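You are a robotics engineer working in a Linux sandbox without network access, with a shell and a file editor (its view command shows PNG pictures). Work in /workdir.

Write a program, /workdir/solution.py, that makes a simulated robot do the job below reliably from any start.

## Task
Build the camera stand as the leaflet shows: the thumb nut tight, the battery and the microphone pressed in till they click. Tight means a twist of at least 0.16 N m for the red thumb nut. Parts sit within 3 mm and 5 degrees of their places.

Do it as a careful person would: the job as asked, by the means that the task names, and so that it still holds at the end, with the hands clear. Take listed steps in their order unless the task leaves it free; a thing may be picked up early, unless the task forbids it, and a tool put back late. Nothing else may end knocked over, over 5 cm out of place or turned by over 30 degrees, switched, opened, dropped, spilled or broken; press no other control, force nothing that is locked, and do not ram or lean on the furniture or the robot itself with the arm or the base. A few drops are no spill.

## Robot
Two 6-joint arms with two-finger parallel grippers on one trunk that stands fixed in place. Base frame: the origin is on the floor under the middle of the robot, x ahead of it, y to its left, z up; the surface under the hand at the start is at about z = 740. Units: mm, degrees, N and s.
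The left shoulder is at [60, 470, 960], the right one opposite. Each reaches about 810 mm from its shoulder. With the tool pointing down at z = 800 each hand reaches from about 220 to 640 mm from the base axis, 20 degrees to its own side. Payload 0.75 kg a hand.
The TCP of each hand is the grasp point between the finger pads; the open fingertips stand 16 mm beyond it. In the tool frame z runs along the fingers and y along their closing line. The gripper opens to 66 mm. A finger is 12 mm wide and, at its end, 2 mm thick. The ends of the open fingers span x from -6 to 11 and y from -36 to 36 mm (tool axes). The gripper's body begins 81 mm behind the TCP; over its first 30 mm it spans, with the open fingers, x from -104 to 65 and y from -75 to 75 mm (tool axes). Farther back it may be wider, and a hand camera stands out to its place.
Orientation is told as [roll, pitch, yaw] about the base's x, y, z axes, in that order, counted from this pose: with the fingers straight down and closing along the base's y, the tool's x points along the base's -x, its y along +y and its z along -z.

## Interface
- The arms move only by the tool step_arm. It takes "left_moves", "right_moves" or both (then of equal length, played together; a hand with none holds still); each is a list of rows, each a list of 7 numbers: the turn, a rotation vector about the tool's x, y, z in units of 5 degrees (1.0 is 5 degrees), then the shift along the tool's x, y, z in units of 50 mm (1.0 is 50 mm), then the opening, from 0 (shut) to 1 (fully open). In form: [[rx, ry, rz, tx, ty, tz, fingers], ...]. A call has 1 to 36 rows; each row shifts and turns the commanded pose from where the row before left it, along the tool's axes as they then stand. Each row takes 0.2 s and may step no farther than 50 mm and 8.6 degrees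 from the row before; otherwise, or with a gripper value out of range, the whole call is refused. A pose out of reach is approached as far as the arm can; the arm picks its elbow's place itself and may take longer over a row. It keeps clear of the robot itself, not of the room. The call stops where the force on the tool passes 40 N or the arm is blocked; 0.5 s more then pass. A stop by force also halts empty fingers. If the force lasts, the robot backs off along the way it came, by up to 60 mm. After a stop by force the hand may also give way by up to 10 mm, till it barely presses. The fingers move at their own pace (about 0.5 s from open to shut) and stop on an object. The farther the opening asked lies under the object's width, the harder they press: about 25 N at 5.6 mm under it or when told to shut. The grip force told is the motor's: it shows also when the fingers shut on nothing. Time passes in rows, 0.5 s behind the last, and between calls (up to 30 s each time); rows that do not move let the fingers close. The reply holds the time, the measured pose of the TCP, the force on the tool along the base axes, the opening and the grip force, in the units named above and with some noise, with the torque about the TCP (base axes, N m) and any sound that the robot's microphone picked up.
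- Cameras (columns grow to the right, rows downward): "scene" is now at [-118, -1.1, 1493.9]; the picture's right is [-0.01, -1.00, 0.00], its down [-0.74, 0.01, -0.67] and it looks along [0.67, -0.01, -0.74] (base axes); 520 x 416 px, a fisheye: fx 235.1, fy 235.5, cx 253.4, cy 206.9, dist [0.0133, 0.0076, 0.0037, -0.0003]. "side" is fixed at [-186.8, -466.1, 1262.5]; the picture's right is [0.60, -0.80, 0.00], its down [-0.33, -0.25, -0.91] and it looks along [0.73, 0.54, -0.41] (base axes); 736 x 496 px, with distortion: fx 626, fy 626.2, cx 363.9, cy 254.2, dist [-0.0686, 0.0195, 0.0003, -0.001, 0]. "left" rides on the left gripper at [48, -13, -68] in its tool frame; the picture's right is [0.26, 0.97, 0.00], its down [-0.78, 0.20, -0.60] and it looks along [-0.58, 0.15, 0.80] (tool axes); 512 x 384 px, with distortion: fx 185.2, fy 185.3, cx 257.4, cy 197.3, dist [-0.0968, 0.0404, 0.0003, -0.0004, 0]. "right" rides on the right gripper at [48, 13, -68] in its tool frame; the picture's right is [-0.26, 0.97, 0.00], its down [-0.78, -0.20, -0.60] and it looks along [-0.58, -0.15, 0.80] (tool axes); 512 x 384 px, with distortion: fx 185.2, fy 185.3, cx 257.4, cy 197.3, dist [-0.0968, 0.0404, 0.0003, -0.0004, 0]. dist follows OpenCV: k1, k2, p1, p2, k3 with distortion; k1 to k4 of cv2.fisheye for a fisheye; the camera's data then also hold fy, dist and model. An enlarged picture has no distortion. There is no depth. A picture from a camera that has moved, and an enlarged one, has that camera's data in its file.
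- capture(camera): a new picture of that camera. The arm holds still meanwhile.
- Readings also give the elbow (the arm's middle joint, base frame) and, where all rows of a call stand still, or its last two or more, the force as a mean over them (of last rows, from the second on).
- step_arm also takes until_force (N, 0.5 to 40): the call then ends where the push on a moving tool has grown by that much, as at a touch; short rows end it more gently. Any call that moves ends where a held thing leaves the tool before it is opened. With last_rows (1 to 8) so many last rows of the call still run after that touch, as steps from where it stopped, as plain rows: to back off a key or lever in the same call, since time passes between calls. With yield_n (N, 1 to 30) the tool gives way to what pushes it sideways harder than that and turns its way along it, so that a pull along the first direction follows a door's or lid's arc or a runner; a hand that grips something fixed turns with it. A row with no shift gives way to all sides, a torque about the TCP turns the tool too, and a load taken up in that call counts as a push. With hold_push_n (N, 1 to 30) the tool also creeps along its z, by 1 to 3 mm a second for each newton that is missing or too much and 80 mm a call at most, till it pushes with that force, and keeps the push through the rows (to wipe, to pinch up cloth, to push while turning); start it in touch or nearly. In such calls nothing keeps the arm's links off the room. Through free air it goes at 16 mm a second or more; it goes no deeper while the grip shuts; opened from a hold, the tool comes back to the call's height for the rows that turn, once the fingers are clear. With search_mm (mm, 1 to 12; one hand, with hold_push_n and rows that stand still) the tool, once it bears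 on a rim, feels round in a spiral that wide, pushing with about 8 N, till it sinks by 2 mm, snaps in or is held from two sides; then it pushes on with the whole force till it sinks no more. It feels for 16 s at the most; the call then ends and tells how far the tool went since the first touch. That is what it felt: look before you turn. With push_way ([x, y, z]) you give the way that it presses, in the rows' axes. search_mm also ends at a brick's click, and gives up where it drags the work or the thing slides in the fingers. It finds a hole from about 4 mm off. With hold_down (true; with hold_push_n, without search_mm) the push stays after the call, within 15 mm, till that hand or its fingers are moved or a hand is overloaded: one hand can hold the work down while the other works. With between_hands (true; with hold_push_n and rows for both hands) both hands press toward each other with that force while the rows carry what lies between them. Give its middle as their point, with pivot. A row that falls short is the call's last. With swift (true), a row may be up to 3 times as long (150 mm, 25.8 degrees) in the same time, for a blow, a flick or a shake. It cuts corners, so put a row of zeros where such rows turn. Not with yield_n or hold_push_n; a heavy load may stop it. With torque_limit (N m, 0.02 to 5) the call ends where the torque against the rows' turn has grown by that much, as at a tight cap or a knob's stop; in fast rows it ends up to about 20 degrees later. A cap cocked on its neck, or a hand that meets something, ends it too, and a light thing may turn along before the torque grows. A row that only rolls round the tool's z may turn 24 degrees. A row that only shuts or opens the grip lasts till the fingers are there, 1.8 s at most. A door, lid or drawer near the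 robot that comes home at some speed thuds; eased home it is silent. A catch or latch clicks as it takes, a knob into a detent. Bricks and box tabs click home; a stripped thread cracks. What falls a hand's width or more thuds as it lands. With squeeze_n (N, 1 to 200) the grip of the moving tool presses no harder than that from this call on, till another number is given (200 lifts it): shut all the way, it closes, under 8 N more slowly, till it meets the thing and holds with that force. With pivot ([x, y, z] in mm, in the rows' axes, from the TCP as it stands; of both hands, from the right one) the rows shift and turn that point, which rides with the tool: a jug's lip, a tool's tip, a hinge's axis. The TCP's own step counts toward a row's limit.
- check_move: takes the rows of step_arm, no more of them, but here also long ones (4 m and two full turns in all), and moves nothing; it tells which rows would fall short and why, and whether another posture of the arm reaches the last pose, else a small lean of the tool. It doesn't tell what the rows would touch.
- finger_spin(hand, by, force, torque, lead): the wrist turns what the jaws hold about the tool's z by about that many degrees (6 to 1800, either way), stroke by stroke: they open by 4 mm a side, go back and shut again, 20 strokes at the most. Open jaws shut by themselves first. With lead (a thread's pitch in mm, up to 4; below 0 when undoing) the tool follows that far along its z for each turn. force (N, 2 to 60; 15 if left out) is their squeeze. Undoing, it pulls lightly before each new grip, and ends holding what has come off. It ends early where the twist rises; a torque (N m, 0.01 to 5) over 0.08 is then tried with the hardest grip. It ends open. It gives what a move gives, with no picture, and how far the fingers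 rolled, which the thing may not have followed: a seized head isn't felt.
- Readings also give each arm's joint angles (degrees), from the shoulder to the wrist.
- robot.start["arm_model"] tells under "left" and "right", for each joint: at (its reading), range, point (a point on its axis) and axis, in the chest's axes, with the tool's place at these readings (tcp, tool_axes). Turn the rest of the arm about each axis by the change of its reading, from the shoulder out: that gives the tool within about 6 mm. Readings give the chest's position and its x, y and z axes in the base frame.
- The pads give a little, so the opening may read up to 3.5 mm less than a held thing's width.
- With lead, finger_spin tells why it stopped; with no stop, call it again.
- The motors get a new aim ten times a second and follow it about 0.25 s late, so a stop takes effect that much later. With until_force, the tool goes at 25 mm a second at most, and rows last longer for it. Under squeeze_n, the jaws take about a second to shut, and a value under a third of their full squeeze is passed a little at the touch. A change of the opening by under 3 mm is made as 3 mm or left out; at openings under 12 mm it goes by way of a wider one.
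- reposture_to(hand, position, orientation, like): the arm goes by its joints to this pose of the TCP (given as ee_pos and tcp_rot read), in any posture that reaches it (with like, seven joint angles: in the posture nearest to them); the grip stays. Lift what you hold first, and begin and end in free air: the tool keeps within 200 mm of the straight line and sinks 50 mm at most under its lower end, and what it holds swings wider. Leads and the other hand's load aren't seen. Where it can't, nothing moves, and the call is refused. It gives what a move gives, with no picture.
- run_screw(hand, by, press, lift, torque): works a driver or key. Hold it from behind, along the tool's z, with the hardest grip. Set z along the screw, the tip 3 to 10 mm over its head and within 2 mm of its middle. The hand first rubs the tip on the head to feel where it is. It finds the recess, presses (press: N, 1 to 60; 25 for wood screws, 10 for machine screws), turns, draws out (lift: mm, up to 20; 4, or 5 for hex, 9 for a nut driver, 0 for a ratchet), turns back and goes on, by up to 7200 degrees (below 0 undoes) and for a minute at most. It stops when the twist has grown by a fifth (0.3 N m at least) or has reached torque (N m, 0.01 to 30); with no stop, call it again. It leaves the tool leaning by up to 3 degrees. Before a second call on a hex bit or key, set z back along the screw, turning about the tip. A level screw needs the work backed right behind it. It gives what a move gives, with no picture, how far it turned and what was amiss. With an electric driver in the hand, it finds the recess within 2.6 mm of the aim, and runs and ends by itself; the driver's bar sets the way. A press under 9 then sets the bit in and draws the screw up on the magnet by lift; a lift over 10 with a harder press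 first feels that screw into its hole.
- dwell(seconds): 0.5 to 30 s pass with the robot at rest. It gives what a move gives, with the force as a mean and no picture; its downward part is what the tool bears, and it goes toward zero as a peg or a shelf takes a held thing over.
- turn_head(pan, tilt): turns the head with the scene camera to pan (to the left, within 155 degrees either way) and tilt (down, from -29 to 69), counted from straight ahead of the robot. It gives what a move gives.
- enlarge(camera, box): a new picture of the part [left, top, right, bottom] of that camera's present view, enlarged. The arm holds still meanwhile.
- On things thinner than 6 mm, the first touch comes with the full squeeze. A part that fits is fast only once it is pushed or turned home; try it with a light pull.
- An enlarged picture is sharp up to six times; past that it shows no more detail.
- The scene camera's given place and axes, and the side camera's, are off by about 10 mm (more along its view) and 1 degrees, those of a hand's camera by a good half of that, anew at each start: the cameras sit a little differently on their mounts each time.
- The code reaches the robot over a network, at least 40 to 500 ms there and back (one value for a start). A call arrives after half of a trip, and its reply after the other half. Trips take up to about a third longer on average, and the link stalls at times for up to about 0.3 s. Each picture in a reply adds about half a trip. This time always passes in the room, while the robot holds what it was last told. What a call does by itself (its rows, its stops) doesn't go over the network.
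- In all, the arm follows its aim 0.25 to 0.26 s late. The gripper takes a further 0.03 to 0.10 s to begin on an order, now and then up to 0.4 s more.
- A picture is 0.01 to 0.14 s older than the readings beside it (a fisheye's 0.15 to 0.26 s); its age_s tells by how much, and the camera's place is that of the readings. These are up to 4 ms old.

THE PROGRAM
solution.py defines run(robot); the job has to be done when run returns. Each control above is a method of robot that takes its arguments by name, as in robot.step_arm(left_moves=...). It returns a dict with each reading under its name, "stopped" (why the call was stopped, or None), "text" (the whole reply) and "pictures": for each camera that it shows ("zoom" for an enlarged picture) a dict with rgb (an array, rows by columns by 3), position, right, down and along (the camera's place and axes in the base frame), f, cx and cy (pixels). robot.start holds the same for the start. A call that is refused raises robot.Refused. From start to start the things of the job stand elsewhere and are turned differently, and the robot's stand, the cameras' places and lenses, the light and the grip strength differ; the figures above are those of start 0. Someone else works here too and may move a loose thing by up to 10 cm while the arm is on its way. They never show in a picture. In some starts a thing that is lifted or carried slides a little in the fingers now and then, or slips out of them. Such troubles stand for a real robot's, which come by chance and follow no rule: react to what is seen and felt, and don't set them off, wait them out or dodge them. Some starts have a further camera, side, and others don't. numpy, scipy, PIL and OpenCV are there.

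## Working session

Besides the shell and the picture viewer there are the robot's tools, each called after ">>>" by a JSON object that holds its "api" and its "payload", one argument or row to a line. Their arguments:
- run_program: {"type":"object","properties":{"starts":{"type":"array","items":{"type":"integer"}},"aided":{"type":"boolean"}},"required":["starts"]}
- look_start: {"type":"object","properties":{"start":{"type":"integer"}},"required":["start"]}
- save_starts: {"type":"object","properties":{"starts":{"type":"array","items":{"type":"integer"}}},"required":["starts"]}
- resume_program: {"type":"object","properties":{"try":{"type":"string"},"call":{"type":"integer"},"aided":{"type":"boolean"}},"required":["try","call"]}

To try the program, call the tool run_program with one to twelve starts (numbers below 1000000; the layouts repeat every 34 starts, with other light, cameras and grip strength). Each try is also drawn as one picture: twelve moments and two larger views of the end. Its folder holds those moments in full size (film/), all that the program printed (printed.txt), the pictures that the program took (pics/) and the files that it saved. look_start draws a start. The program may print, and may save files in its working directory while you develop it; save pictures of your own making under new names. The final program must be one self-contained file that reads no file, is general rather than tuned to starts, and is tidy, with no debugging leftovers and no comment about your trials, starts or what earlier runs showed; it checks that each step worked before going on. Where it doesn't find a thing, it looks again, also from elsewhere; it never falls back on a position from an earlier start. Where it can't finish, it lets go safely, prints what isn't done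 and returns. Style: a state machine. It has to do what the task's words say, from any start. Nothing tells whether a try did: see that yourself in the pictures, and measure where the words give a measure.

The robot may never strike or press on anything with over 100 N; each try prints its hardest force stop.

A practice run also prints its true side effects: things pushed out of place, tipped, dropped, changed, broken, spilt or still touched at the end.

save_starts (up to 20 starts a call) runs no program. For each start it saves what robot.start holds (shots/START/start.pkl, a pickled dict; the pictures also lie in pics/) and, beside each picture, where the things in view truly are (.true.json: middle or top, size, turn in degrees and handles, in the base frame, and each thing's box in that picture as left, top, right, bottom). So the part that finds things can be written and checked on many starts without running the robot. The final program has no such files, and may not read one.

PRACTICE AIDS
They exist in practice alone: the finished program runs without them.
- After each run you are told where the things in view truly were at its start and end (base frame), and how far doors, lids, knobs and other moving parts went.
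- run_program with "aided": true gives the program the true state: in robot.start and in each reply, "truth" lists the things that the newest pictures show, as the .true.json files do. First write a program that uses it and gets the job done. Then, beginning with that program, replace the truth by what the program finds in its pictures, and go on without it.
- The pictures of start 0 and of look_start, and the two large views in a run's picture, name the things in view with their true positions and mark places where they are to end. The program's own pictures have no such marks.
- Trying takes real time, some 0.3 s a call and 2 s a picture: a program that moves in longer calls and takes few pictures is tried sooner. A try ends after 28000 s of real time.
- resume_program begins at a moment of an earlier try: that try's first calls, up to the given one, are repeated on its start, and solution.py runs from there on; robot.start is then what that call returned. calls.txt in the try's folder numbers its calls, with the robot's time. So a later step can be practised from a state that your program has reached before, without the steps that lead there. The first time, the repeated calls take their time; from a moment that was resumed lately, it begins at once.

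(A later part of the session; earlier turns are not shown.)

```bash
cd /workdir && cat src/60_arm.py
```

```text
# ---------------------------------------------------------------- the arms
# Joints: waist, shoulder, elbow, forearm roll, wrist pitch, wrist roll.

UPPER_ARM, FOREARM, HAND = 305.85, 300.0, 199.72
TOOL_AXES = np.array([[0, 0, 1.0], [0, 1, 0], [-1, 0, 0]])
# The range that moves are planned in, and the one that the motors accept.
JOINT_RANGE = np.array([[-60, -90, 30, -150, 14, -165], [130, 68, 160, 150, 118, 165]], float)
JOINT_LIMITS = np.array([[-170, -98, 15, -168, -100, -168], [170, 70, 175, 168, 124, 168]], float)
STIFFNESS = np.array([43, 265, 227, 20, 37, 10.4])
# How far a joint trails its aim: by friction, by friction per metre of lever, and by sag per metre of lever.
DRAG = np.array([0.11, 0.02, 0.02, 0.06, 0.1, 0.07])
LOAD_DRAG = np.array([0, 1.5, 0.85, 0, 0, 0])
SAG = np.array([0, 2.6, 1.6, 7.2, 0.8, 0])
# How exactly a joint makes a small step, and the errors of a pose that weigh alike.
STEP_SCATTER = np.array([0.09, 0.2, 0.12])
TOLERANCE = np.array([0.4, 0.4, 1.0, 0.55, 0.55, 0.55])
# The motors ignore turns of the tool below about half a degree, so every other row rolls by this much.
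FLICK = np.array([0, 0, 0, 0, 0, 0.8])
FULL_OPENING, EMPTY = 66.0, 0.8
PINCH = np.array([3.5, 0.0, 8.0])


class Setback(Exception):
    """A step did not work out; the job goes on from a fresh look at the table."""


class Linkage:
    """The nominal geometry of one arm, in the base frame."""

    def __init__(self, side):
        self.signs = np.array([side, 1, 1, side, 1, side])
        self.shoulder = np.array([60.0, -470.0 * side, 960.0])

    def links(self, q):
        """Elbow, wrist and tool pose."""
        q = np.asarray(q, float) * self.signs
        waist = rot_z(q[..., 0])
        elbow = self.shoulder + UPPER_ARM * (waist @ rot_y(q[..., 1] - 78.77))[..., 0]
        forearm = waist @ rot_y(q[..., 1] + q[..., 2] - 90)
        wrist = elbow + FOREARM * forearm[..., 0]
        R = forearm @ rot_x(q[..., 3]) @ rot_y(q[..., 4]) @ rot_x(q[..., 5]) @ TOOL_AXES
        return elbow, wrist, frame(R, wrist + HAND * R[..., 2])

    def forward(self, q):
        return self.links(q)[2]

    def inverse(self, T):
        """Joints for a tool pose, elbow up; the arm is nearly straight where the pose is too far off."""
        x, y, z = np.moveaxis(T[..., :3, 3] - HAND * T[..., :3, 2] - self.shoulder, -1, 0)
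        out = np.hypot(x, y)
        bend = np.arccos(np.clip((out ** 2 + z ** 2 - UPPER_ARM ** 2 - FOREARM ** 2) / (2 * UPPER_ARM * FOREARM),
                                 -1, 0.997))
        rise = np.arctan2(z, out) + np.arctan2(FOREARM * np.sin(bend), UPPER_ARM + FOREARM * np.cos(bend))
        waist, bend, rise = np.degrees([np.arctan2(y, x), bend, rise])
        M = np.swapaxes(rot_z(waist) @ rot_y(bend - rise), -1, -2) @ T[..., :3, :3] @ TOOL_AXES.T
        wrist = np.degrees([np.arctan2(M[..., 1, 0], -M[..., 2, 0]), np.arccos(np.clip(M[..., 0, 0], -1, 1)),
                            np.arctan2(M[..., 0, 1], M[..., 0, 2])])
        return np.stack([waist, 78.77 - rise, bend + 11.23, *wrist], -1) * self.signs

    def rates(self, q, point):
        """Metres that a point of the tool moves, along x, y and z, per radian of each joint."""
        T = self.forward(np.asarray(q)[..., None, :] + 0.01 * np.r_[np.zeros((1, 6)), np.eye(6)])
        places = T[..., :3, :3] @ np.asarray(point, float) + T[..., :3, 3]
        return (places[..., 1:, :] - places[..., :1, :]) / np.radians(10)

    def levers(self, q):
        """The levers with which the hand's weight acts on the joints."""
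        return self.rates(q, (0, 0, -130))[..., 2]


class Calibration:
    """A Kalman estimate of where the tool truly is in the world, given the joint readings.

    Its errors: joint offsets, joint sag, a twist of the arm's foot, and a rest that holds only nearby.
    """
    NEARBY = np.array([1.5, 1.5, 1.5, 0.5, 0.5, 0.5])

    def __init__(self, linkage):
        self.linkage, self.base = linkage, np.eye(4)
        self.errors = np.zeros(24)
        self.doubt = np.diag(np.r_[1, 1, 1.2, 2.5, 2, 1.5, 0, 1, 1, 4, 4, 0, 9, 9, 9, 0.8, 0.8, 0.8, self.NEARBY] ** 2)

    def bias(self, q, errors):
        return errors[:6] + errors[6:12] * self.linkage.levers(q)

    def ends(self, errors):
        return self.base @ twist(errors[12:18], self.linkage.shoulder), twist(errors[18:], np.zeros(3))

    def pose(self, q, errors=None):
        errors = self.errors if errors is None else errors
        foot, tip = self.ends(errors)
        return foot @ self.linkage.forward(q + self.bias(q, errors)) @ tip

    def joints(self, T, exact=True):
        foot, tip = self.ends(self.errors)
        true = self.linkage.inverse(inv(foot) @ T @ inv(tip))
        q = true - self.errors[:6]
        for _ in range(2 * exact):
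            q = true - self.bias(q, self.errors)
        return q

    def forecast(self, q, centre):
        """How the tool's twist about centre depends on the errors, and its covariance."""
        T = self.pose(q)
        H = np.array([twist_between(T, self.pose(q, self.errors + 0.01 * e), centre) for e in np.eye(24)]).T * 100
        return H, H @ self.doubt @ H.T + spread(0.1, 0.03)

    def learn(self, H, before, x, after):
        """Takes in a fit that found the twist x and narrowed its covariance from before to after."""
        gain = self.doubt @ H.T @ np.linalg.inv(before)
        self.errors = self.errors + gain @ x
        self.doubt = self.doubt - gain @ (before - after) @ gain.T

    def learn_height(self, q, point, height):
        """Takes in that a point of the tool is truly at this height."""
        centre = apply(self.pose(q), point)
        H, doubt = self.forecast(q, centre)
        gain = doubt[2] / (doubt[2, 2] + 0.1)
        self.learn(H, doubt, gain * (height - centre[2]), doubt - np.outer(gain, doubt[2]))

    def moved(self, degrees):
        keep = np.r_[np.ones(18), np.full(6, np.exp(-degrees / 60))]
        self.errors = self.errors * keep
        self.doubt = self.doubt * np.outer(keep, keep)
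        self.doubt[18:, 18:] += np.diag(self.NEARBY ** 2 * (1 - keep[-1] ** 2) + self.NEARBY ** 2 * 0.01)


class Arm:
    """Moves one soft arm to poses in the world, leading its joints by their friction and sag."""

    def __init__(self, rig, name):
        self.rig, self.name, self.side = rig, name, -1 if name == "left" else 1
        self.linkage = Linkage(self.side)
        self.calibration = Calibration(self.linkage)
        self.q, self.trim = None, np.zeros(6)
        self.read(rig.robot.start)
        self.lose_aim()
        self.opening = FULL_OPENING
        self.camera = inv(self.told) @ camera_pose(rig.lens[name])
        self.mount_error = np.eye(4)
        self.parked = False

    def read(self, reply):
        R = Rotation.from_euler("xyz", reply[self.name + "_tcp_rot"], degrees=True).as_matrix()
        self.told = frame(R @ np.diag([-1.0, 1, -1]), reply[self.name + "_ee_pos"])
        self.width, self.force = reply[self.name + "_width"], np.array(reply[self.name + "_force"])
        self.torque = np.array(reply[self.name + "_torque"])
        before, self.q = self.q, self.linkage.inverse(self.told)
        travel = 0.0 if before is None else np.abs(self.q - before).max()
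        if travel > 0.5:
            self.calibration.moved(travel)
            self.trim *= np.exp(-travel / 150)

    @property
    def pose(self):
        return self.calibration.pose(self.q)

    @property
    def shoulder(self):
        return apply(self.calibration.base, self.linkage.shoulder)

    @property
    def upright_torque(self):
        """The torque about the vertical; the wrist's roll, which reads most smoothly, has extra weight."""
        way = UP + self.told[:3, 2] * self.told[2, 2]
        return self.torque @ way / way[2]

    def joints(self, T):
        return self.calibration.joints(T)

    def jacobian(self, point):
        """The twist about a point of the tool per degree of each joint."""
        poses = self.calibration.pose(self.q + 0.01 * np.r_[np.zeros((1, 6)), np.eye(6)])
        return np.array([twist_between(poses[0], T, apply(poses[0], point)) for T in poses[1:]]).T * 100

    def drag(self, q):
        return DRAG + LOAD_DRAG * np.abs(self.linkage.levers(q))

    def at_ease(self, q):
        """The aim that holds the joints at q, with their friction idle."""
        return q + SAG * self.linkage.levers(q) + self.trim

    def strain(self, force, point, q=None):
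        """How far the joints give when a point of the tool presses with this force."""
        return np.degrees(self.linkage.rates(self.q if q is None else q, point) @ force / STIFFNESS)

    def command(self, aims, **options):
        """Sends the aim through these joint positions."""
        aims = np.clip(aims, *JOINT_LIMITS)
        self.rest, rows = aims[-1], []
        for T in self.linkage.forward(aims + np.outer(np.arange(len(aims))[::-1] % 2, -FLICK * self.side)):
            start = self.aim
            distance, angle = gap(start, T)
            count = int(max(distance / 48, angle / 8.3)) + 1
            for k in range(count):
                following = blend(start, T, (k + 1) / count)
                D, self.aim = inv(self.aim) @ following, following
                rows.append([float(a) for a in (*log_rot(D[:3, :3]) / 5, *D[:3, 3] / 50, self.opening / FULL_OPENING)])
        self.parked = False
        for k in range(0, len(rows), 36):
            reply = self.rig.call("step_arm", **{self.name + "_moves": rows[k:k + 36]}, **options)
            if reply["stopped"]:
                self.lose_aim()
                raise Setback(f"the {self.name} arm was stopped: {reply['stopped']}")

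    def lose_aim(self):
        self.rest = self.at_ease(self.q)
        self.aim, self.aim_known = self.linkage.forward(self.rest), False

    def regain_aim(self):
        """Makes the commanded pose known again; needs free air."""
        if not self.aim_known:
            angles = Rotation.from_matrix(self.aim[:3, :3] @ np.diag([-1.0, 1, -1])).as_euler("xyz", degrees=True)
            self.rig.call("reposture_to", hand=self.name, position=self.aim[:3, 3].tolist(),
                          orientation=angles.tolist(), like=np.insert(self.q, 2, 0).tolist())
            self.aim_known = True

    def follow(self, path, speed=25.0):
        """Moves along joint positions, gently at both ends, by at most about speed mm a row."""
        path = np.vstack([self.q, path])
        places = self.linkage.forward(path)[:, :3, 3]
        steps = np.maximum(np.linalg.norm(np.diff(places, axis=0), axis=1), 4 * np.abs(np.diff(path, axis=0)).max(1))
        along = np.r_[0, np.cumsum(steps + 1e-6)]
        t = np.linspace(0, 1, int(1.5 * along[-1] / speed) + 3)
        path = np.array([np.interp(along[-1] * t * t * (3 - 2 * t), along, joint) for joint in path.T]).T
        way, ways = np.zeros(6), []
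        for change in np.diff(path, axis=0):
            way = np.clip(way + change / 0.05, -1, 1)
            ways.append(way)
        path, ways = np.r_[path[1:], path[[-1, -1, -1]]], np.r_[ways, [way, 0 * way, 0 * way]]
        self.command(self.at_ease(path) + ways * self.drag(path))

    def line(self, goal, speed=12.0):
        """Moves the tool straight to a pose."""
        start = self.pose
        distance, angle = gap(start, goal)
        count = int(max(distance / 8, angle / 3)) + 1
        path = self.joints(np.array([blend(start, goal, (k + 1) / count) for k in range(count)]))
        if np.abs(np.diff(np.vstack([self.q, path]), axis=0)).max() > 45 or path[:, 1].max() > 70.5:
            raise Setback(f"the {self.name} arm cannot go straight on")
        self.follow(path, speed)

    def error(self, goal, point):
        return twist_between(self.pose, goal, apply(self.pose, point))

    def correction(self, error, point):
        """The joint step that best makes up for an error; it spares the coarse joints where it can."""
        J, wanted, steps = self.jacobian(point) / TOLERANCE[:, None], error / TOLERANCE, []
        for coarse in itertools.product((0, 1), repeat=3):
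            step = np.linalg.lstsq(J * np.r_[coarse, 1, 1, 1], wanted, rcond=1e-3)[0] * np.r_[coarse, 1, 1, 1]
            steps.append((np.sum((wanted - J @ step) ** 2) + np.sum((J[:, :3] * STEP_SCATTER * coarse) ** 2), step))
        return min(steps, key=lambda entry: entry[0])[1]

    def nudge(self, step):
        """Turns the joints by a small step: their aim overshoots by their friction and comes back."""
        rest = self.rest + step
        self.command([rest + np.clip(step / 0.05, -1, 1) * self.drag(self.q)] * 2 + [rest] * 2)

    def settle(self, goal, point=PINCH, slack=1.0):
        """Nudges the joints till a point of the tool, in free air, stands as it would at a nearby pose."""
        lag = np.zeros(3)
        for _ in range(8):
            error = self.error(goal, point)
            if np.all(np.abs(error) < slack * TOLERANCE * [1, 1, 1.5, 1.3, 1.3, 1.3]):
                break
            step = self.correction(error * min(0.8, 4 / np.linalg.norm(error[:3])), point)
            lag += (self.jacobian(point) @ step - error)[:3]
            self.nudge(step)
            lag += self.error(goal, point)[:3]
            if np.linalg.norm(lag) > 6:
                self.ease()
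                return
        self.trim = np.clip(self.trim + self.rest - self.at_ease(self.q), -1, 1)

    def move(self, goal, point=PINCH, slack=1.0):
        """Takes a point of the tool to where it is at a pose; a light touch ends the move early."""
        if np.any(np.abs(self.error(goal, point)) > 3):
            self.line(goal)
        x, y, z = self.error(goal, point)[:3]
        if np.hypot(x, y) > 8 or not -8 < z < 15:
            raise Setback(f"something is in the way of the {self.name} hand")
        self.settle(goal, point, slack)

    def downward(self, point):
        """The joint step that lowers a point of the tool by a millimetre, and the lead that it takes."""
        step = np.linalg.lstsq(self.jacobian(point), [0, 0, -1, 0, 0, 0], rcond=1e-3)[0]
        return step, np.clip(step / 0.03, -1, 1) * self.drag(self.q)

    def steer(self, error, point):
        """The step of the wrist's joints that makes up for a sideways error."""
        weights = np.array([1, 1, 0, 0.5, 0.5, 1]) / TOLERANCE
        J = self.jacobian(point)[:, 3:] * weights[:, None]
        return np.r_[0, 0, 0, np.linalg.lstsq(J, error * weights, rcond=1e-3)[0]]

    def lower(self, goal, point, touch, way=UP):
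        """Lowers a point of the tool till it is held up, or is below where it is at the goal; gives its height.

        Down to the height of the first touch it is steered toward the line that leads from the goal along way."""
        aim, height, lag = self.rest, -self.error(goal, point)[:3] @ way, 0.0
        while lag < 6 and height > -3:
            down, lead = self.downward(point)
            pace = 1.5 if abs(height - touch) < 5 else 2.5
            aim = aim + pace * down
            if height > touch + 0.7:
                aim += 0.6 * self.steer(self.error(shift(*height * way) @ goal, point), point)
            self.command([aim + lead] * 2)
            height, before = -self.error(goal, point)[:3] @ way, height
            lag = max(0.0, lag + pace - 0.2 - (before - height))
        return height

    def ease(self):
        self.command([self.at_ease(self.q)] * 2)

    def grip(self, opening, **options):
        self.opening = float(np.clip(opening, 0, FULL_OPENING))
        self.command([self.rest] * 4, **options)


class Rig:
    """The robot: passes the readings of each call on to the arms, and takes the pictures."""

    def __init__(self, robot):
        self.robot, self.lens, self.clicked = robot, robot.start["pictures"], False
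        self.arms = [Arm(self, "left"), Arm(self, "right")]
        self.base, self.scene = np.eye(4), None

    def call(self, control, **arguments):
        try:
            reply = getattr(self.robot, control)(**arguments)
        except self.robot.Refused as refusal:
            raise Setback(f"{control} was refused: {refusal}") from refusal
        for arm in self.arms:
            arm.read(reply)
        heard = [line for line in reply["text"].splitlines() if line.startswith("heard")]
        self.clicked |= any(word in line for line in heard for word in ("snap", "click"))
        return reply

    def face_table(self):
        self.call("turn_head", pan=0, tilt=45)
        self.scene = self.robot.capture(camera="scene")["pictures"]["scene"]

    def enlarged(self, camera, uv=None):
        """An undistorted picture of what lies at these pixels, or of all that the camera sees."""
        size = np.array(self.lens[camera]["rgb"].shape[1::-1])
        low, high = np.zeros(2), size
        if uv is not None:
            shape = size / size[0] if camera != "scene" else np.ones(2)
            half = shape * np.clip((np.ptp(uv, axis=0) / shape).max(), size[0] / 6, size[1]) / 2
            middle = np.clip((uv.min(0) + uv.max(0)) / 2, half, size - half)
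            low, high = middle - half, middle + half
        return self.robot.enlarge(camera=camera, box=[int(a) for a in (*low, *high)])["pictures"]["zoom"]

    def scene_view(self, points):
        """The head camera's view of these points of the world."""
        local = apply(inv(self.base @ camera_pose(self.scene)), points)
        off_axis = np.arctan2(np.linalg.norm(local[:, :2], axis=1), local[:, 2])
        uv = unit(local[:, :2]) * off_axis[:, None] * self.scene["f"] + [self.scene["cx"], self.scene["cy"]]
        picture = self.enlarged("scene", uv)
        return View(picture, self.base @ camera_pose(picture), ("scene",))

    def hand_view(self, arm, points=None):
        """A hand camera's view of these points of the tool's frame; its pose is in that frame, too."""
        uv = None
        if points is not None:
            lens = self.lens[arm.name]
            local = apply(inv(arm.mount_error @ arm.camera), points)
            uv = local[:, :2] / np.maximum(local[:, 2:], 20) * lens["f"] + [lens["cx"], lens["cy"]]
        picture = self.enlarged(arm.name, uv)
        return View(picture, arm.mount_error @ inv(arm.told) @ camera_pose(picture), ("hand",))
```

```bash
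cd /workdir && cat src/70_plan.py
```

```text
# ---------------------------------------------------------------- the gripper, and what is in its way

FINGERTIP = 16.0
# The rail, the motor, the bracket and the camera: x, y and z ranges in the tool's frame.
HOUSING = np.array([[-26, 30, -75, 75, -105, -78], [-34, 22, -22, 22, -160, -105], [-106, -34, -23, 23, -142, -100],
                    [28, 68, -26, 26, -92, -60]], float)
# Room that is kept round the fingertips, the fingers, the housing and the arm's links: as a rule, where it is tight,
# and as a last resort, when a fingertip may touch the table.
ROOM, SNUG, GRAZING = (2.0, 6.0, 13.0, 48.0), (1.0, 3.0, 6.0, 42.0), (-2.5, 3.0, 6.0, 42.0)
PLAYS = 6.0, 9.0, 13.0, 20.0
# How far a way may lead in toward the shoulder, and up, near its ends.
DETOURS = np.array([(0, 50), (0, 110), (0, 200), (70, 40), (70, 130), (150, 80), (150, 200)], float)
# The front edge of the robot's platform, with some room: x and z in the base frame.
PLATFORM = 198.0, 846.0
CELL, CORNER, CELLS = 2.0, np.array([-320.0, -700.0]), np.array([380, 700])


def finger_section(z, width):
    """The corners of a finger's cross-section at height z of the tool's frame."""
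    back = FINGERTIP - max(z, -45)
    x0, x1, y0, y1 = -1.4 - 0.36 * back, 8.5 + 0.31 * back, 0.07 * back, 1.6 + 0.38 * back
    return rect((x1 - x0) / 2, (y1 - y0) / 2, z, (x0 + x1) / 2, (width + y0 + y1) / 2)


def fingers_mesh(width):
    mesh = Mesh()
    for side in (1, -1):
        mesh.loft(BLACK, *[(finger_section(z, width) * [1, side, 1])[::side] for z in (-80, -45, -15, FINGERTIP)])
    return mesh


def fingertips_mesh(width):
    """The exact outline of the fingers' ends, by which a hand camera finds its place on the tool."""
    mesh = Mesh()
    root = np.array([[16.1, 16.5, -20], [-15, 14, -20], [-13.5, 3.26, -20], [18.3, 2.1, -20]])
    for side in (1, -1):
        sections = root + [0, width / 2, 0], finger_section(FINGERTIP, width)
        mesh.loft(BLACK, *[(section * [1, side, 1])[::side] for section in sections])
    keep = mesh.ends[:, :, 2].max(1) > 0
    mesh.ends, mesh.sides, mesh.sharp = mesh.ends[keep], mesh.sides[keep], np.zeros(keep.sum(), bool)
    return mesh


def gripper_mesh(width):
    mesh = fingers_mesh(width).lathe(BLACK, (40, -260), (40, -160), n=8)
    for box in HOUSING:
        mesh.box(BLACK, *box)
    return mesh


@functools.lru_cache(None)
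def gripper_points(width):
    """Points on the gripper, each with the number of the room that it needs."""
    points, rooms = [], []
    for z in (16, 11, 6, 0, -7, -15, -25, -35, -45, -62):
        section = finger_section(z, width)
        section = np.r_[section, (section[[0, 2]] + section[[1, 3]]) / 2]
        points += [section, section * [1, -1, 1]]
        rooms += [0 if z > -30 else 1] * 12
    for box in HOUSING:
        ticks = [np.linspace(a, b, int((b - a) / 26) + 2) for a, b in box.reshape(3, 2)]
        grid = np.array(list(itertools.product(ticks[0], ticks[1], box[4:])))
        points.append(grid)
        rooms += [2] * len(grid)
    points.append(np.array([[0, 0, -165], [0, 0, -200.0]]))
    return np.concatenate(points), np.array(rooms + [3, 3])


def fouls(points, width):
    """Whether any of these points of the tool's frame is in the way of jaws that close to this width."""
    x, y, z = points.T
    back = FINGERTIP - z
    hit = (back > -2) & (x > -2.5 - 0.36 * back) & (x < 9.5 + 0.31 * back) \
        & (np.abs(y) > width / 2 + 2 + 0.07 * back) & (np.abs(y) < width / 2 + 14 + 0.38 * back)
    for box in HOUSING:
        hit |= np.all((points > box[::2] - 12) & (points < box[1::2] + 12), 1)
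    return hit.any()


class Relief:
    """The heights of all that stands on the table, widened by each of the rooms."""

    def __init__(self, things, room=ROOM):
        grid = CORNER + CELL * np.moveaxis(np.indices(CELLS), 0, -1)
        behind, along = np.moveaxis((grid - LEAFLET.pose[:2, 3]) @ LEAFLET.pose[:2, :2], -1, 0)
        leaflet = np.clip((behind + 8) / np.tan(np.radians(LEAFLET_LEAN)), 0, 280) * (np.abs(along) < 218)
        top = np.maximum(ground(grid), leaflet).astype(np.float32)
        for part, pose in things.items():
            points = apply(pose, np.r_[part.skin, part.corners])
            np.maximum.at(top, self.cells(points), points[:, 2])
        discs = [cv2.getStructuringElement(cv2.MORPH_ELLIPSE, (2 * int(max(r, 0) / CELL) + 1,) * 2) for r in room]
        self.tops = np.array([cv2.dilate(top, disc) + 0.7 * r for disc, r in zip(discs, room)], np.float32)
        self.top = cv2.dilate(top, np.ones((3, 3), np.uint8))

    @staticmethod
    def cells(points):
        ij = np.clip((points[..., :2] - CORNER) / CELL + 0.5, 0, CELLS - 1).astype(int)
        return ij[..., 0], ij[..., 1]

    def clearance(self, poses, points, rooms):
        """For each pose, by how much these points clear what is under them."""
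        poses = poses.astype(np.float32)
        placed = points.astype(np.float32) @ np.swapaxes(poses[:, :3, :3], 1, 2) + poses[:, None, :3, 3]
        return (placed[..., 2] - self.tops[(rooms,) + self.cells(placed)]).min(1)

    def play(self, tools, width):
        """For each pose of the tool, how much wider than width its jaws can come and go; 0 if it has no room."""
        plays = np.zeros(len(tools))
        live = np.flatnonzero(self.clearance(tools, *gripper_points(round(width))) > 0)
        for play in PLAYS:
            points = gripper_points(round(min(width + play, FULL_OPENING)))
            for back in (0, 15, 40):
                live = live[self.clearance(tools[live] @ shift(z=-back), *points) > 0]
            plays[live] = play
        return plays

    def arm_clearance(self, arm, q, width, load=None):
        """The clearance of an arm at these joint positions, with the points of what it holds."""
        elbow, wrist, _ = arm.linkage.links(q)
        poses = arm.calibration.pose(q)
        points, rooms = gripper_points(round(width))
        if load is not None:
            points, rooms = np.r_[points, load], np.r_[rooms, np.ones(len(load), int)]
        forearm = wrist[:, None] + np.linspace(0, 1, 7)[:, None] * (elbow - wrist)[:, None]
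        forearm = apply(arm.calibration.base, forearm)
        in_base = inv(arm.calibration.base) @ poses
        ahead, above = (in_base[:, k, :3] @ points.T + in_base[:, k, 3:] - edge for k, edge in zip((0, 2), PLATFORM))
        return np.min([self.clearance(poses, points, rooms),
                       (forearm[..., 2] - self.tops[(3,) + self.cells(forearm)] - 15).min(1),
                       np.maximum(ahead, above + np.clip(ahead, -60, 0)).min(1)], 0)

    def route(self, arm, goal, width, load=None):
        """A path of joint positions to the goal that keeps clear of everything."""
        def detours(q):
            T = arm.linkage.forward(q)
            inward = unit((arm.linkage.shoulder - T[:3, 3]) * [1, 1, 0])
            moved = frame(p=DETOURS @ np.array([inward, UP])) @ T
            return [q, *np.clip(arm.linkage.inverse(moved), JOINT_RANGE[0] - 5, JOINT_RANGE[1] + 2)]

        wanted = min(30, self.arm_clearance(arm, np.array([arm.q, goal]), width, load).min() - 2)
        best = (-np.inf, None, None)
        for vias in itertools.product(detours(arm.q), detours(goal)):
            corners = [arm.q, *vias, goal]
            path = np.concatenate([np.linspace(a, b, int(np.abs(b - a).max() / 1.5) + 2)[1:]
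                                   for a, b in zip(corners, corners[1:])])
            from_ends = np.minimum(np.abs(path - arm.q).max(1), np.abs(path - goal).max(1))
            clearance = self.arm_clearance(arm, path, width, load)
            short = np.minimum(wanted + 2.5 * from_ends, 40) - clearance
            score = -max(short.max(), 0) - 0.05 * len(path)
            if score > best[0]:
                best = (score, path, clearance.min())
        if best[2] < min(wanted, 0) - 3:
            raise Setback(f"no free way for the {arm.name} arm")
        return best[1]


# ---------------------------------------------------------------- choosing grasps

BACK_OFF = 65.0
SHALLOW = 4.5
REGRASP_COST = 4.0
STROKE_STEP, STROKE_OPENING = 5, 44


def discomfort(q):
    """Grows as the joints near their limits or a singular posture; infinite beyond them."""
    margin = np.minimum(q - JOINT_RANGE[0], JOINT_RANGE[1] - q) / [10, 12, 25, 60, 25, 25]
    return np.where(margin.min(-1) < 0, np.inf, np.sum(np.maximum(1 - margin, 0) ** 2, -1))


class Grasps:
    """Ways to hold a part: poses[k, i] is the tool's pose in the part's frame, for its twin i."""

    def __init__(self, poses, widths, costs):
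        self.poses, self.widths, self.costs = np.array(poses), np.array(widths), np.array(costs)

    @classmethod
    def of(cls, part):
        poses, widths, costs = [], [], []
        skin = np.r_[part.skin, part.corners]
        for (rank, (point, axis, width)), shy in itertools.product(enumerate(part.pinches), (0.0, SHALLOW)):
            for y, angle in itertools.product((axis, -axis), np.arange(0, 360, 5.0)):
                z = exp_rot(angle * y) @ np.cross(y, np.eye(3)[int(abs(y[0]) > 0.5)])
                G = frame(np.c_[np.cross(y, z), y, z], point) @ shift(*-PINCH - shy * UP)
                known = poses and np.abs(np.array(poses) - G).max((2, 3)).min() < 1e-3
                if not known and not fouls(apply(inv(G), skin), width):
                    poses.append(part.twins @ G)
                    widths.append(width)
                    costs.append(0.3 * rank + (not 10 < width < 50) + 0.4 * shy)
        return cls(poses, widths, costs)

    def like(self, grasp):
        """Which of these grasps resemble that one."""
        return np.sum(self.poses[..., :3, :3] * grasp[:3, :3], (2, 3)).max(1) > 1 + 2 * np.cos(np.radians(20))

    def rate(self, arm, pose, relief, rise, play, steepest):
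        """The cost of each grasp on the part at a pose, where the jaws should have this play; and its best twin."""
        tools = (pose @ self.poses).reshape(-1, 4, 4)
        kinds = np.repeat(np.arange(len(self.poses)), self.poses.shape[1])
        tilt = np.degrees(np.arccos(np.clip(-tools[:, 2, 2], -1, 1)))
        cost = np.where(tilt < steepest, (tilt / 45) ** 2 + 0.3 * (tools[:, 2, 0] > 0.1), np.inf)
        for moved in (lambda T: T, lambda T: shift(z=rise) @ T, lambda T: T @ shift(z=-BACK_OFF)):
            live = np.flatnonzero(np.isfinite(cost))
            cost[live] += discomfort(arm.calibration.joints(moved(tools[live]), exact=False)) / 2
        for width in np.unique(self.widths):
            live = np.flatnonzero(np.isfinite(cost) & (self.widths[kinds] == width))
            plays = relief.play(tools[live], width)
            cost[live] += np.where(plays > 0, 1.2 * np.maximum(1 - plays / play, 0), np.inf)
            live = live[plays > 0]
            clear = np.minimum(*(relief.arm_clearance(arm, arm.joints(tools[live] @ shift(z=-back)), width)
                                 for back in (0, BACK_OFF)))
            cost[live] += np.where(clear < 0, np.inf, 0.5 * np.exp(-np.abs(clear) / 2))
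        cost = cost.reshape(self.poses.shape[:2])
        return cost.min(1) + self.costs / 2, cost.argmin(1)


class Move:
    """One pick and place: the arm, its grasp and the jaws' width on the part, and where the part goes."""

    def __init__(self, part, arm, grasp, width, target, final, room, cost=0.0):
        self.part, self.arm, self.grasp, self.width = part, arm, grasp, width
        self.target, self.final, self.room, self.cost = target, final, room, cost
        self.origin, self.failures, self.looks, self.torques = None, 0, 0, []


def free_spots(part, arms, relief):
    """A few roomy places on the mat, within easy reach of one arm or of both."""
    def distance(taken):
        return CELL * cv2.distanceTransform(1 - taken.astype(np.uint8), cv2.DIST_L2, 5)[relief.cells(spots)]

    spots = np.array(list(itertools.product(np.arange(-120.0, 121, 10), np.arange(-360.0, 361, 10))))
    room, elbow_room = distance(relief.top != MAT), distance(relief.top > FOOT + 1)
    merit = np.minimum(elbow_room, 70) + np.minimum(room, part.sprawl + 15) - 1e4 * (room < 0.75 * part.sprawl + 6)
    far = np.array([np.linalg.norm(spots - arm.shoulder[:2], axis=1) for arm in arms])
    chosen = []
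    for strain, count in ((np.abs(far[0] - 430), 2), (np.abs(far[1] - 430), 2), (far.max(0) - 560, 3)):
        score = merit - 0.4 * np.maximum(strain, 0)
        for _ in range(count):
            if score.max() > -5e3:
                chosen.append(spots[np.argmax(score)])
                score[np.linalg.norm(spots - chosen[-1], axis=1) < 45] = -np.inf
    return chosen


def resting_places(part, spots):
    return [part.lying(up, yaw, *spot) for spot in spots for up in part.ups[:part.steady] for yaw in part.yaws(up, 30)]


def without(things, part):
    return {other: pose for other, pose in things.items() if other is not part}


class Planner:
    """Chooses the picks and places. It is given things: the poses of the parts, by part."""

    def __init__(self, parts, arms):
        self.parts, self.arms = parts, arms
        self.grasps = {part: Grasps.of(part) for part in parts}
        self.penalties = {part: np.zeros((2, len(self.grasps[part].poses))) for part in parts}

    def blame(self, move):
        """Makes a grasp that has failed, and those like it, dearer."""
        self.penalties[move.part][self.arms.index(move.arm)] += 0.7 * self.grasps[move.part].like(move.grasp)

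    def rate(self, part, pose, relief, rise=40, play=20, steepest=60):
        """The costs and the best twins, by arm and grasp."""
        return np.array([self.grasps[part].rate(arm, pose, relief, rise, play, steepest) for arm in self.arms])

    def when_due(self, part, things):
        """The other things as they will be at a part's turn."""
        return {**without(things, part), **{other: other.place() for other in self.parts[:self.parts.index(part)]}}

    def way(self, part, things, room=ROOM, aside=None):
        """The first move of a part's cheapest way to its seat, by way of the mat if need be.

        With aside, a list of spots, the part goes to one of them, to be taken from there at its turn."""
        relief, later = Relief(without(things, part), room), Relief(self.when_due(part, things), max(room, SNUG))
        start, start_twins = self.rate(part, things[part], relief, part.rise, steepest=75).swapaxes(0, 1)
        start = start + self.penalties[part] + 3 * (room != ROOM)
        places, rated = [part.place()], [self.rate(part, part.place(), later, part.travel + 25, 9, 100)]
        if np.isfinite(start.min()) and (aside or (start + rated[0][:, 0]).min() > start.min() + REGRASP_COST):
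            places += resting_places(part, aside or free_spots(part, self.arms, relief))
            rated += [self.rate(part, pose, later) for pose in places[1:]]
        costs = np.array(rated)[:, :, 0]
        to_go = np.r_[0, np.full(len(places) - 1, np.inf)]
        for _ in range(3):
            to_go[1:] = (costs[1:] + (costs + to_go[:, None, None]).min(0)).min((1, 2)) + REGRASP_COST
        if aside is not None:
            to_go[0], rated = np.inf, rated[:1] + [self.rate(part, pose, relief) for pose in places[1:]]
        total = start + np.array(rated)[:, :, 0] + to_go[:, None, None]
        place, hand, kind = np.unravel_index(np.argmin(total), total.shape)
        grasps = self.grasps[part]
        grasp, there = grasps.poses[kind, [int(start_twins[hand, kind]), int(rated[place][hand, 1, kind])]]
        return Move(part, self.arms[hand], grasp, grasps.widths[kind], places[place] @ there @ inv(grasp),
                    bool(place == 0), room, total.min())

    def rescue(self, part, things):
        """The move that brings a part into the open, if the stand is going to shut it in."""
        for room in (ROOM, SNUG):
            now, later = (self.rate(part, things[part], Relief(others, room), part.rise, steepest=75)[:, 0].min()
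                          for others in (without(things, part), self.when_due(part, things)))
            if later < min(now + REGRASP_COST / 2, np.inf) or self.penalties[part].max() > 2:
                break
            move = self.way(part, things, room, aside=free_spots(part, self.arms, Relief(things)))
            if move.cost < later + REGRASP_COST + 3:
                return move
        return None

    def clearing(self, blocker, due, things):
        """The move that takes a part out of the way of the one that is due."""
        gain = self.way(due, without(things, blocker)).cost
        spots = [spot for spot in free_spots(blocker, self.arms, Relief(things)) if gain < 2 * REGRASP_COST
                 and self.way(due, {**things, blocker: blocker.lying(UP, 0, *spot)}).cost < gain + 1]
        move = self.way(blocker, things, aside=spots)
        move.cost += gain - 2
        return move

    def next_move(self, due, things):
        """The best move toward fitting the part that is due, or None."""
        waiting = [part for part in things if self.parts.index(part) > self.parts.index(due)]
        for part in waiting:
            if move := self.rescue(part, things):
                return move
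        moves = [self.way(due, things)]
        if moves[0].cost > 2 * REGRASP_COST:
            moves.append(self.way(due, things, SNUG))
            moves += [self.clearing(part, due, things) for part in waiting
                      if min(np.linalg.norm(part.middle() - spot) for spot in (due.middle(), due.place()[:3, 3])) < 200]
        move = min(moves, key=lambda move: move.cost)
        if not np.isfinite(move.cost):
            move = self.way(due, things, GRAZING)
        return move if np.isfinite(move.cost) else None

    def laying(self, move, grasp, things):
        """The easiest way to put a held part down on the mat, or else back where it came from."""
        part, arm, laying = move.part, move.arm, copy.copy(move)
        laying.grasp, laying.target, laying.final = grasp, move.origin, False
        grasps = Grasps([part.twins @ grasp], [move.width], [0])
        for room in (move.room, GRAZING):
            relief = Relief(things, room)
            rated = [(grasps.rate(arm, place, relief, 40, 20, 85), place)
                     for place in resting_places(part, free_spots(part, [arm, arm], relief))]
            options = [(-cost[0], place @ part.twins[twin[0]]) for (cost, twin), place in rated if cost[0] < np.inf]
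            if options:
                laying.target, laying.room = best_of(options)[1], room
                break
        return laying

    def strokes(self, nut, things):
        """The arm and the grasp that turn the nut farthest in one stroke."""
        relief, grasps, options = Relief(without(things, nut)), self.grasps[nut], []
        for (hand, arm), (kind, grasp) in itertools.product(enumerate(self.arms), enumerate(grasps.poses[:, 0])):
            tilt = angle_between(grasp[:3, 2], -UP)
            if tilt < 65 and not grasps.costs[kind]:
                span, begin = longest_stroke(arm, nut.pose, grasp, relief)
                cost = (tilt / 90) ** 2 + 0.3 * self.penalties[nut][hand, kind] - np.log(span + 1)
                options += [Move(nut, arm, grasp, grasps.widths[kind], begin, True, ROOM, cost)] * int(span >= 20)
        if not options:
            raise Setback(f"no hand can turn the {nut.name}")
        return min(options, key=lambda move: move.cost)


def lookout(arm, spot, turn, relief):
    """Joint positions from which a hand's camera looks at a spot from the board's middle, or from so far aside."""
    heading = np.degrees(np.arctan2(spot[1], spot[0] + 60)) + turn
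    poses = np.array([frame(rot_z(heading + aside) @ rot_y(180 - slant), spot) @ shift(z=-distance) @ frame(rot_z(roll))
                      @ frame(rot_x(-12)) @ inv(arm.camera) for aside, slant, distance, roll in itertools.product(
                          (0, -20, 20), (55, 45, 30), (230, 280), np.arange(0, 360, 20))])
    q = arm.joints(poses)
    cost = discomfort(q) + np.arange(len(q)) // 18 * 0.15 + 2 * (1 + poses[:, 2, 2])
    cost[relief.arm_clearance(arm, q, FULL_OPENING) < 25] = np.inf
    return q[np.argmin(cost)] if np.isfinite(cost.min()) else None


def can_turn(arm, tools, relief):
    """Which of a row of tool poses round the nut the arm can pass through, with its jaws open."""
    q = arm.calibration.joints(tools, exact=False)
    free = (relief.clearance(tools, *gripper_points(STROKE_OPENING + 2)) > 0) & (discomfort(q) < 1.2) & (q[:, 2] > 36)
    free[1:] &= np.abs(np.diff(q, axis=0)).max(1) < 3 * STROKE_STEP
    return free


def longest_stroke(arm, nut, grasp, relief):
    """How far, at the most, this grasp can turn the nut clockwise; and the nut's pose where that stroke begins."""
    poses = nut @ frame(rot_z(np.arange(720, 0, -STROKE_STEP)))
    edges = np.flatnonzero(np.diff(np.r_[0, can_turn(arm, poses @ grasp, relief), 0])).reshape(-1, 2)
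    if not len(edges):
        return 0.0, nut
    first, last = edges[np.argmax(edges[:, 1] - edges[:, 0])]
    return STROKE_STEP * (last - first - 1), poses[first]
```

```bash
cd /workdir && cat tools/ed.py && grep -n "small\b" src/*.py && cat tools/debug_cfg.py && sed -n 1,140p tools/debug.py
```

```text
class Ed:
    def __init__(s,f): s.f='/workdir/'+f; s.s=open(s.f).read()
    def __call__(s,a,b,n=1):
        assert s.s.count(a)>=1,('missing',a)
        if n: assert s.s.count(a)==n,(a,s.s.count(a))
        s.s=s.s.replace(a,b); open(s.f,'w').write(s.s); return s
    def between(s,a,b,new):
        assert s.s.count(a)==1,(a,s.s.count(a)); i=s.s.index(a); j=s.s.index(b,i+len(a)) if b else len(s.s)
        s.s=s.s[:i]+new+s.s[j:]; open(s.f,'w').write(s.s); return s
src/30_parts.py:26:    """The same without the small things that stand on the board."""
src/30_parts.py:133:    def small(self):
src/60_arm.py:14:# How exactly a joint makes a small step, and the errors of a pose that weigh alike.
src/60_arm.py:255:        """Turns the joints by a small step: their aim overshoots by their friction and comes back."""
src/75_feel.py:10:    """The places on the table, as complex numbers, at which cloth hides most of a small part from these views."""
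src/80_job.py:425:        if not (part.small and len(self.covered)):
src/80_job.py:476:            if back and covered and part.small and not (seen or part.felt):
TRACE = ('lower', 'wiggle', 'push_home')
STATES = ('start', 'calibrate', 'survey', 'search', 'feel', 'plan', 'reach', 'grasp', 'carry', 'lay', 'fit', 'sink', 'press', 'start_thread', 'take_nut', 'screw', 'release', 'recover')
DRIFT = 1.5


# ================= development wrapper (not part of the final program)
import time, pickle, traceback, os, builtins
np.set_printoptions(precision=2, suppress=True, linewidth=200)
_L = open('log.txt', 'w'); _J = {}; _N = [0]; _T0 = time.time()
def LOG(*a):
    j = _J.get('j'); t = _J.get('t', 0)
    builtins.print('%6.1f %4.0f' % (t, time.time() - _T0), *a, file=_L, flush=True)
def print(*a):
    LOG('PRINT', *a); builtins.print(*a)
def _overlay(v, bodies):
    im = (255 * (v.rgb / 255.) ** 0.7).astype(np.uint8)
    e = cv2.morphologyEx(v.hidden, cv2.MORPH_GRADIENT, np.ones((2, 2), np.uint8)); im[e > 0] = (0, 255, 255)
    for b in bodies:
        o = Outline(v, b, bodies, np.zeros(3), 5000)
        for u in o.uv: im[int(round(u[1])), int(round(u[0]))] = (255, 0, 255) if b.fitted else (255, 255, 0)
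    return im
def _sheet(views, bodies, tag):
    ims = [_overlay(v, bodies) for v in views]; H = max(i.shape[0] for i in ims)
    im = np.hstack([np.pad(i, ((0, H - i.shape[0]), (0, 0), (0, 0))) for i in ims])
    _N[0] += 1; os.makedirs('o', exist_ok=True); cv2.imwrite('o/%03d_%s.jpg' % (_N[0], tag), im[..., ::-1], [1, 92]); return _N[0]
def _name(b):
    for p in _J['j'].kit.values():
        if p.mesh is b.mesh: return p.name[:4]
    return 'brd' if b is BOARD else '?'
def _pose(T): return '%s t%.1f y%.0f' % (T[:3, 3].round(1), angle_between(T[:3, 2], UP), np.degrees(np.arctan2(T[1, 0], T[0, 0])))
_solve = Fit.solve
def solve(self, *s):
    r = _solve(self, *s)
    if 'hand' in self.slots:
        n = _sheet(self.views, self.bodies, 'fit')
        LOG('  fit#%d' % n, ' '.join('%s%s' % (getattr(k, 'name', k)[:5], self.x[v].round(1)) for k, v in self.slots.items() if np.abs(self.x[v]).max() > .15),
            ' '.join('%s %.2f/%.2f' % (_name(b), *self.matched(b)) for b in self.bodies if self.matched(b)[0]))
    return r
Fit.solve = solve
_weigh = weigh; _IN = [0]
def weigh(part, pose, views, others, *a, **k):
    r = _weigh(part, pose, views, others, *a, **k)
    if not _IN[0]:
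        n = _sheet(views, [Body(part.mesh, r[1])] + others, 'weigh') if views[0].nodes == ('hand',) else 0
        LOG('  weigh#%d' % n, part.name, '%.2f' % r[0], _pose(r[1]), 'moved %.1f %.1f' % gap(pose, part.nearest_twin(r[1], pose)))
    return r
_find = find
def find(part, views, others, *a, **k):
    _IN[0] = 1; r = _find(part, views, others, *a, **k); _IN[0] = 0
    LOG('  find', part.name, '%.2f' % r[0], None if r[1] is None else _pose(r[1])); return r
_call = Rig.call
def call(self, control, **k):
    r = _call(self, control, **k)
    extra = [l for l in r['text'].split('\n') if not l.startswith(('left_', 'right_', 'time_s', 'chest', 'head', 'stops so far')) and 'joints allow' not in l]
    if extra or r['stopped']: LOG('    !', control, r['stopped'] or extra)
    for a in self.arms:
        if np.linalg.norm(a.force) > 24: LOG('    force', a.name[0], a.force, 'tips at', apply(a.pose, (3.5, 0, 16)).round(1))
    _J['n'] = _J.get('n', 0) + 1; _J['t'] = r['time_s']
    return r
Rig.call = call
_follow = Arm.follow
def follow(self, path, *a, **k):
    _follow(self, path, *a, **k); e = self.rest - self.at_ease(self.q) + self.trim
    if np.abs(e).max() > DRIFT: LOG('  drift', self.name[0], e.round(1), 'q', self.q.round(), 'range', np.min(path, 0).round(), np.max(path, 0).round())
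Arm.follow = follow
_settle = Arm.settle
def settle(self, goal, point=PINCH, slack=1.0):
    n = _J.get('n', 0); e0 = self.error(goal, point); _settle(self, goal, point, slack)
    if slack < 2 or _J['n'] - n > 4: LOG('  settle', self.name[0], 'from', e0.round(1), 'to', self.error(goal, point).round(1), 'calls', _J['n'] - n)
Arm.settle = settle
def _trace(name):
    f = getattr(Job, name)
    def g(self, *a, **k):
        arm = self.move.arm; c = arm.command; rows = []
        target = a[0] if a and np.shape(a[0]) == (4, 4) else self.move.target
        def command(*b, **kk):
            c(*b, **kk)
            if self.grip is not None:
                D = inv(target) @ arm.pose @ self.grip; rows.append((target[:3, :3] @ D[:3, 3], target[:3, :3] @ log_rot(D[:3, :3]), arm.force, arm.torque, arm.width))
        arm.command = command
        try: return f(self, *a, **k)
        finally:
            del arm.command
            if rows:
                LOG('    ' + name, 'z', ' '.join('%.1f' % r[0][2] for r in rows), '| Fz', ' '.join('%.0f' % r[2][2] for r in rows[-9:]))
                r = rows[-1]; LOG('      end', r[0].round(1), r[1].round(1), 'F', r[2], 'M', r[3], 'w', r[4])
    setattr(Job, name, g)
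for _n in TRACE: _trace(_n)
_look = Job.look_at_held
def look_at_held(self, *a, **k):
    r = _look(self, *a, **k); p = self.part; held = self.move.arm.pose @ self.grip
    LOG('  held: off', twist_between(r, held, r[:3, 3]).round(1), 'target moved', twist_between(self.move.target, r, r[:3, 3]).round(1), 'grip', twist_between(inv(self.move.grasp), self.grip, PINCH).round(1), 'w', self.move.arm.width); return r
Job.look_at_held = look_at_held
_las = Job.look_at_seat
def look_at_seat(self, arm):
    r = _las(self, arm); LOG('  at seat: off', twist_between(np.eye(4), r, np.array(self.part.anchor)).round(1), 'to turn %.0f' % self.to_turn); return r
Job.look_at_seat = look_at_seat
_stroke = Job.stroke; _RAW = []
def stroke(self, grasp, *a, **k):
    arm = self.move.arm; c = arm.command; rows = []; begin = self.part.pose; t0 = self.to_turn; _J['stroke'] = _J.get('stroke', 0) + 1
    def command(*b, **kk):
        c(*b, **kk); _RAW.append(dict(n=_J['stroke'], to_turn=self.to_turn, F=arm.force, M=arm.torque, q=arm.q, rest=arm.rest, pose=arm.pose, told=arm.told, grasp=grasp, begin=begin, side=arm.side, w=arm.width))
        D = inv(begin) @ arm.pose @ inv(grasp); rows.append((-np.degrees(np.arctan2(D[1, 0], D[0, 0])) % 360, arm.torque[2], *(begin[:3, :3] @ D[:3, 3])))
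    arm.command = command
    try: return _stroke(self, grasp, *a, **k)
    finally:
        del arm.command; R = np.array(rows).reshape(-1, 5); pickle.dump(_RAW, open('raw.pkl', 'wb'))
        if len(R): LOG('    stroke %.0f>%.0f' % (t0, self.to_turn), 'xyz', R[:, 2:].min(0).round(1), R[:, 2:].max(0).round(1), 'w', arm.width, 'Mz', ' '.join('%.0f' % (100 * r[1]) for r in R[-24:]), 'at', R[-5:, 0].round(1) if R[-1, 1] > .25 else '')
Job.stroke = stroke
class _Stop(Exception): pass
def _save(j, name):
    if name in ('plan', 'fit', 'screw', 'press', 'search', 'feel', 'take_nut', 'start_thread'):
        os.makedirs('s', exist_ok=True)
        st = dict(covered=j.covered, sightings={n: p.sightings for n, p in j.kit.items()}, leaflet=LEAFLET.pose, state=name, part=j.part.name, to_turn=j.to_turn, kit={n: (p.pose, p.seated, p.threaded) for n, p in j.kit.items()}, grip=j.grip, base=j.rig.base, scene={k: v for k, v in j.rig.scene.items() if k != 'rgb'},
                  move=j.move and (j.arms.index(j.move.arm), j.move.grasp, j.move.width, j.move.target, j.move.final, j.move.room), origin=j.move and j.move.origin, lens={n: {**p, 'rgb': p['rgb'][:, :, :0]} for n, p in j.rig.lens.items()},
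                  arms=[{k: v for k, v in a.__dict__.items() if k not in ('rig', 'linkage', 'calibration', 'command')} for a in j.arms], cal=[(a.calibration.base, a.calibration.errors, a.calibration.doubt) for a in j.arms])
        pickle.dump(st, open('s/%04d_%s_%s.pkl' % (_J['all'], name, j.part.name[:4]), 'wb'))
class _Count:
    def __init__(self, robot): self.r = robot; _J['all'] = 0
    def __getattr__(self, n):
        v = getattr(self.r, n)
        if n in ('start', 'Refused'): return v
        def g(*a, **k): _J['all'] += 1; return v(*a, **k)
        return g
def _resume(robot):
    import base64
    st = pickle.loads(base64.b64decode(RESUME))
    robot.r.start = dict(robot.r.start); robot.r.start['pictures'] = st['lens']
    j = _J['j'] = Job(robot); j.rig.base, j.rig.scene, j.grip, j.part = st['base'], st['scene'], st['grip'], j.kit[st['part']]
    for n, v in st['kit'].items(): j.kit[n].pose, j.kit[n].seated, j.kit[n].threaded = (*v, False)[:3]
    for p in j.parts:
        if p.seated: p.pose = p.place()
    j.covered = st['covered']
    for n, v in st['sightings'].items(): j.kit[n].sightings = v
    LEAFLET.pose = st.get('leaflet', LEAFLET.pose); j.to_turn = st.get('to_turn', 2160 - st.get('turned', 0.0))
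    for a, d, c in zip(j.arms, st['arms'], st['cal']): a.__dict__.update(d); a.calibration.base, a.calibration.errors, a.calibration.doubt = c
    if st['move']: j.move = Move(j.part, j.arms[st['move'][0]], *(tuple(st['move'][1:]) + (ROOM,))[:5])
    if st['move']: j.move.origin = st.get('origin')
    j.start = getattr(j, st['state']); return j
def _state(name):
    f = getattr(Job, name)
    def g(self):
        if name == STOP_AT or name == 'plan' and (STOP_AT == self.part.name or self.tries[self.part] >= MAX_TRIES): raise _Stop()
```

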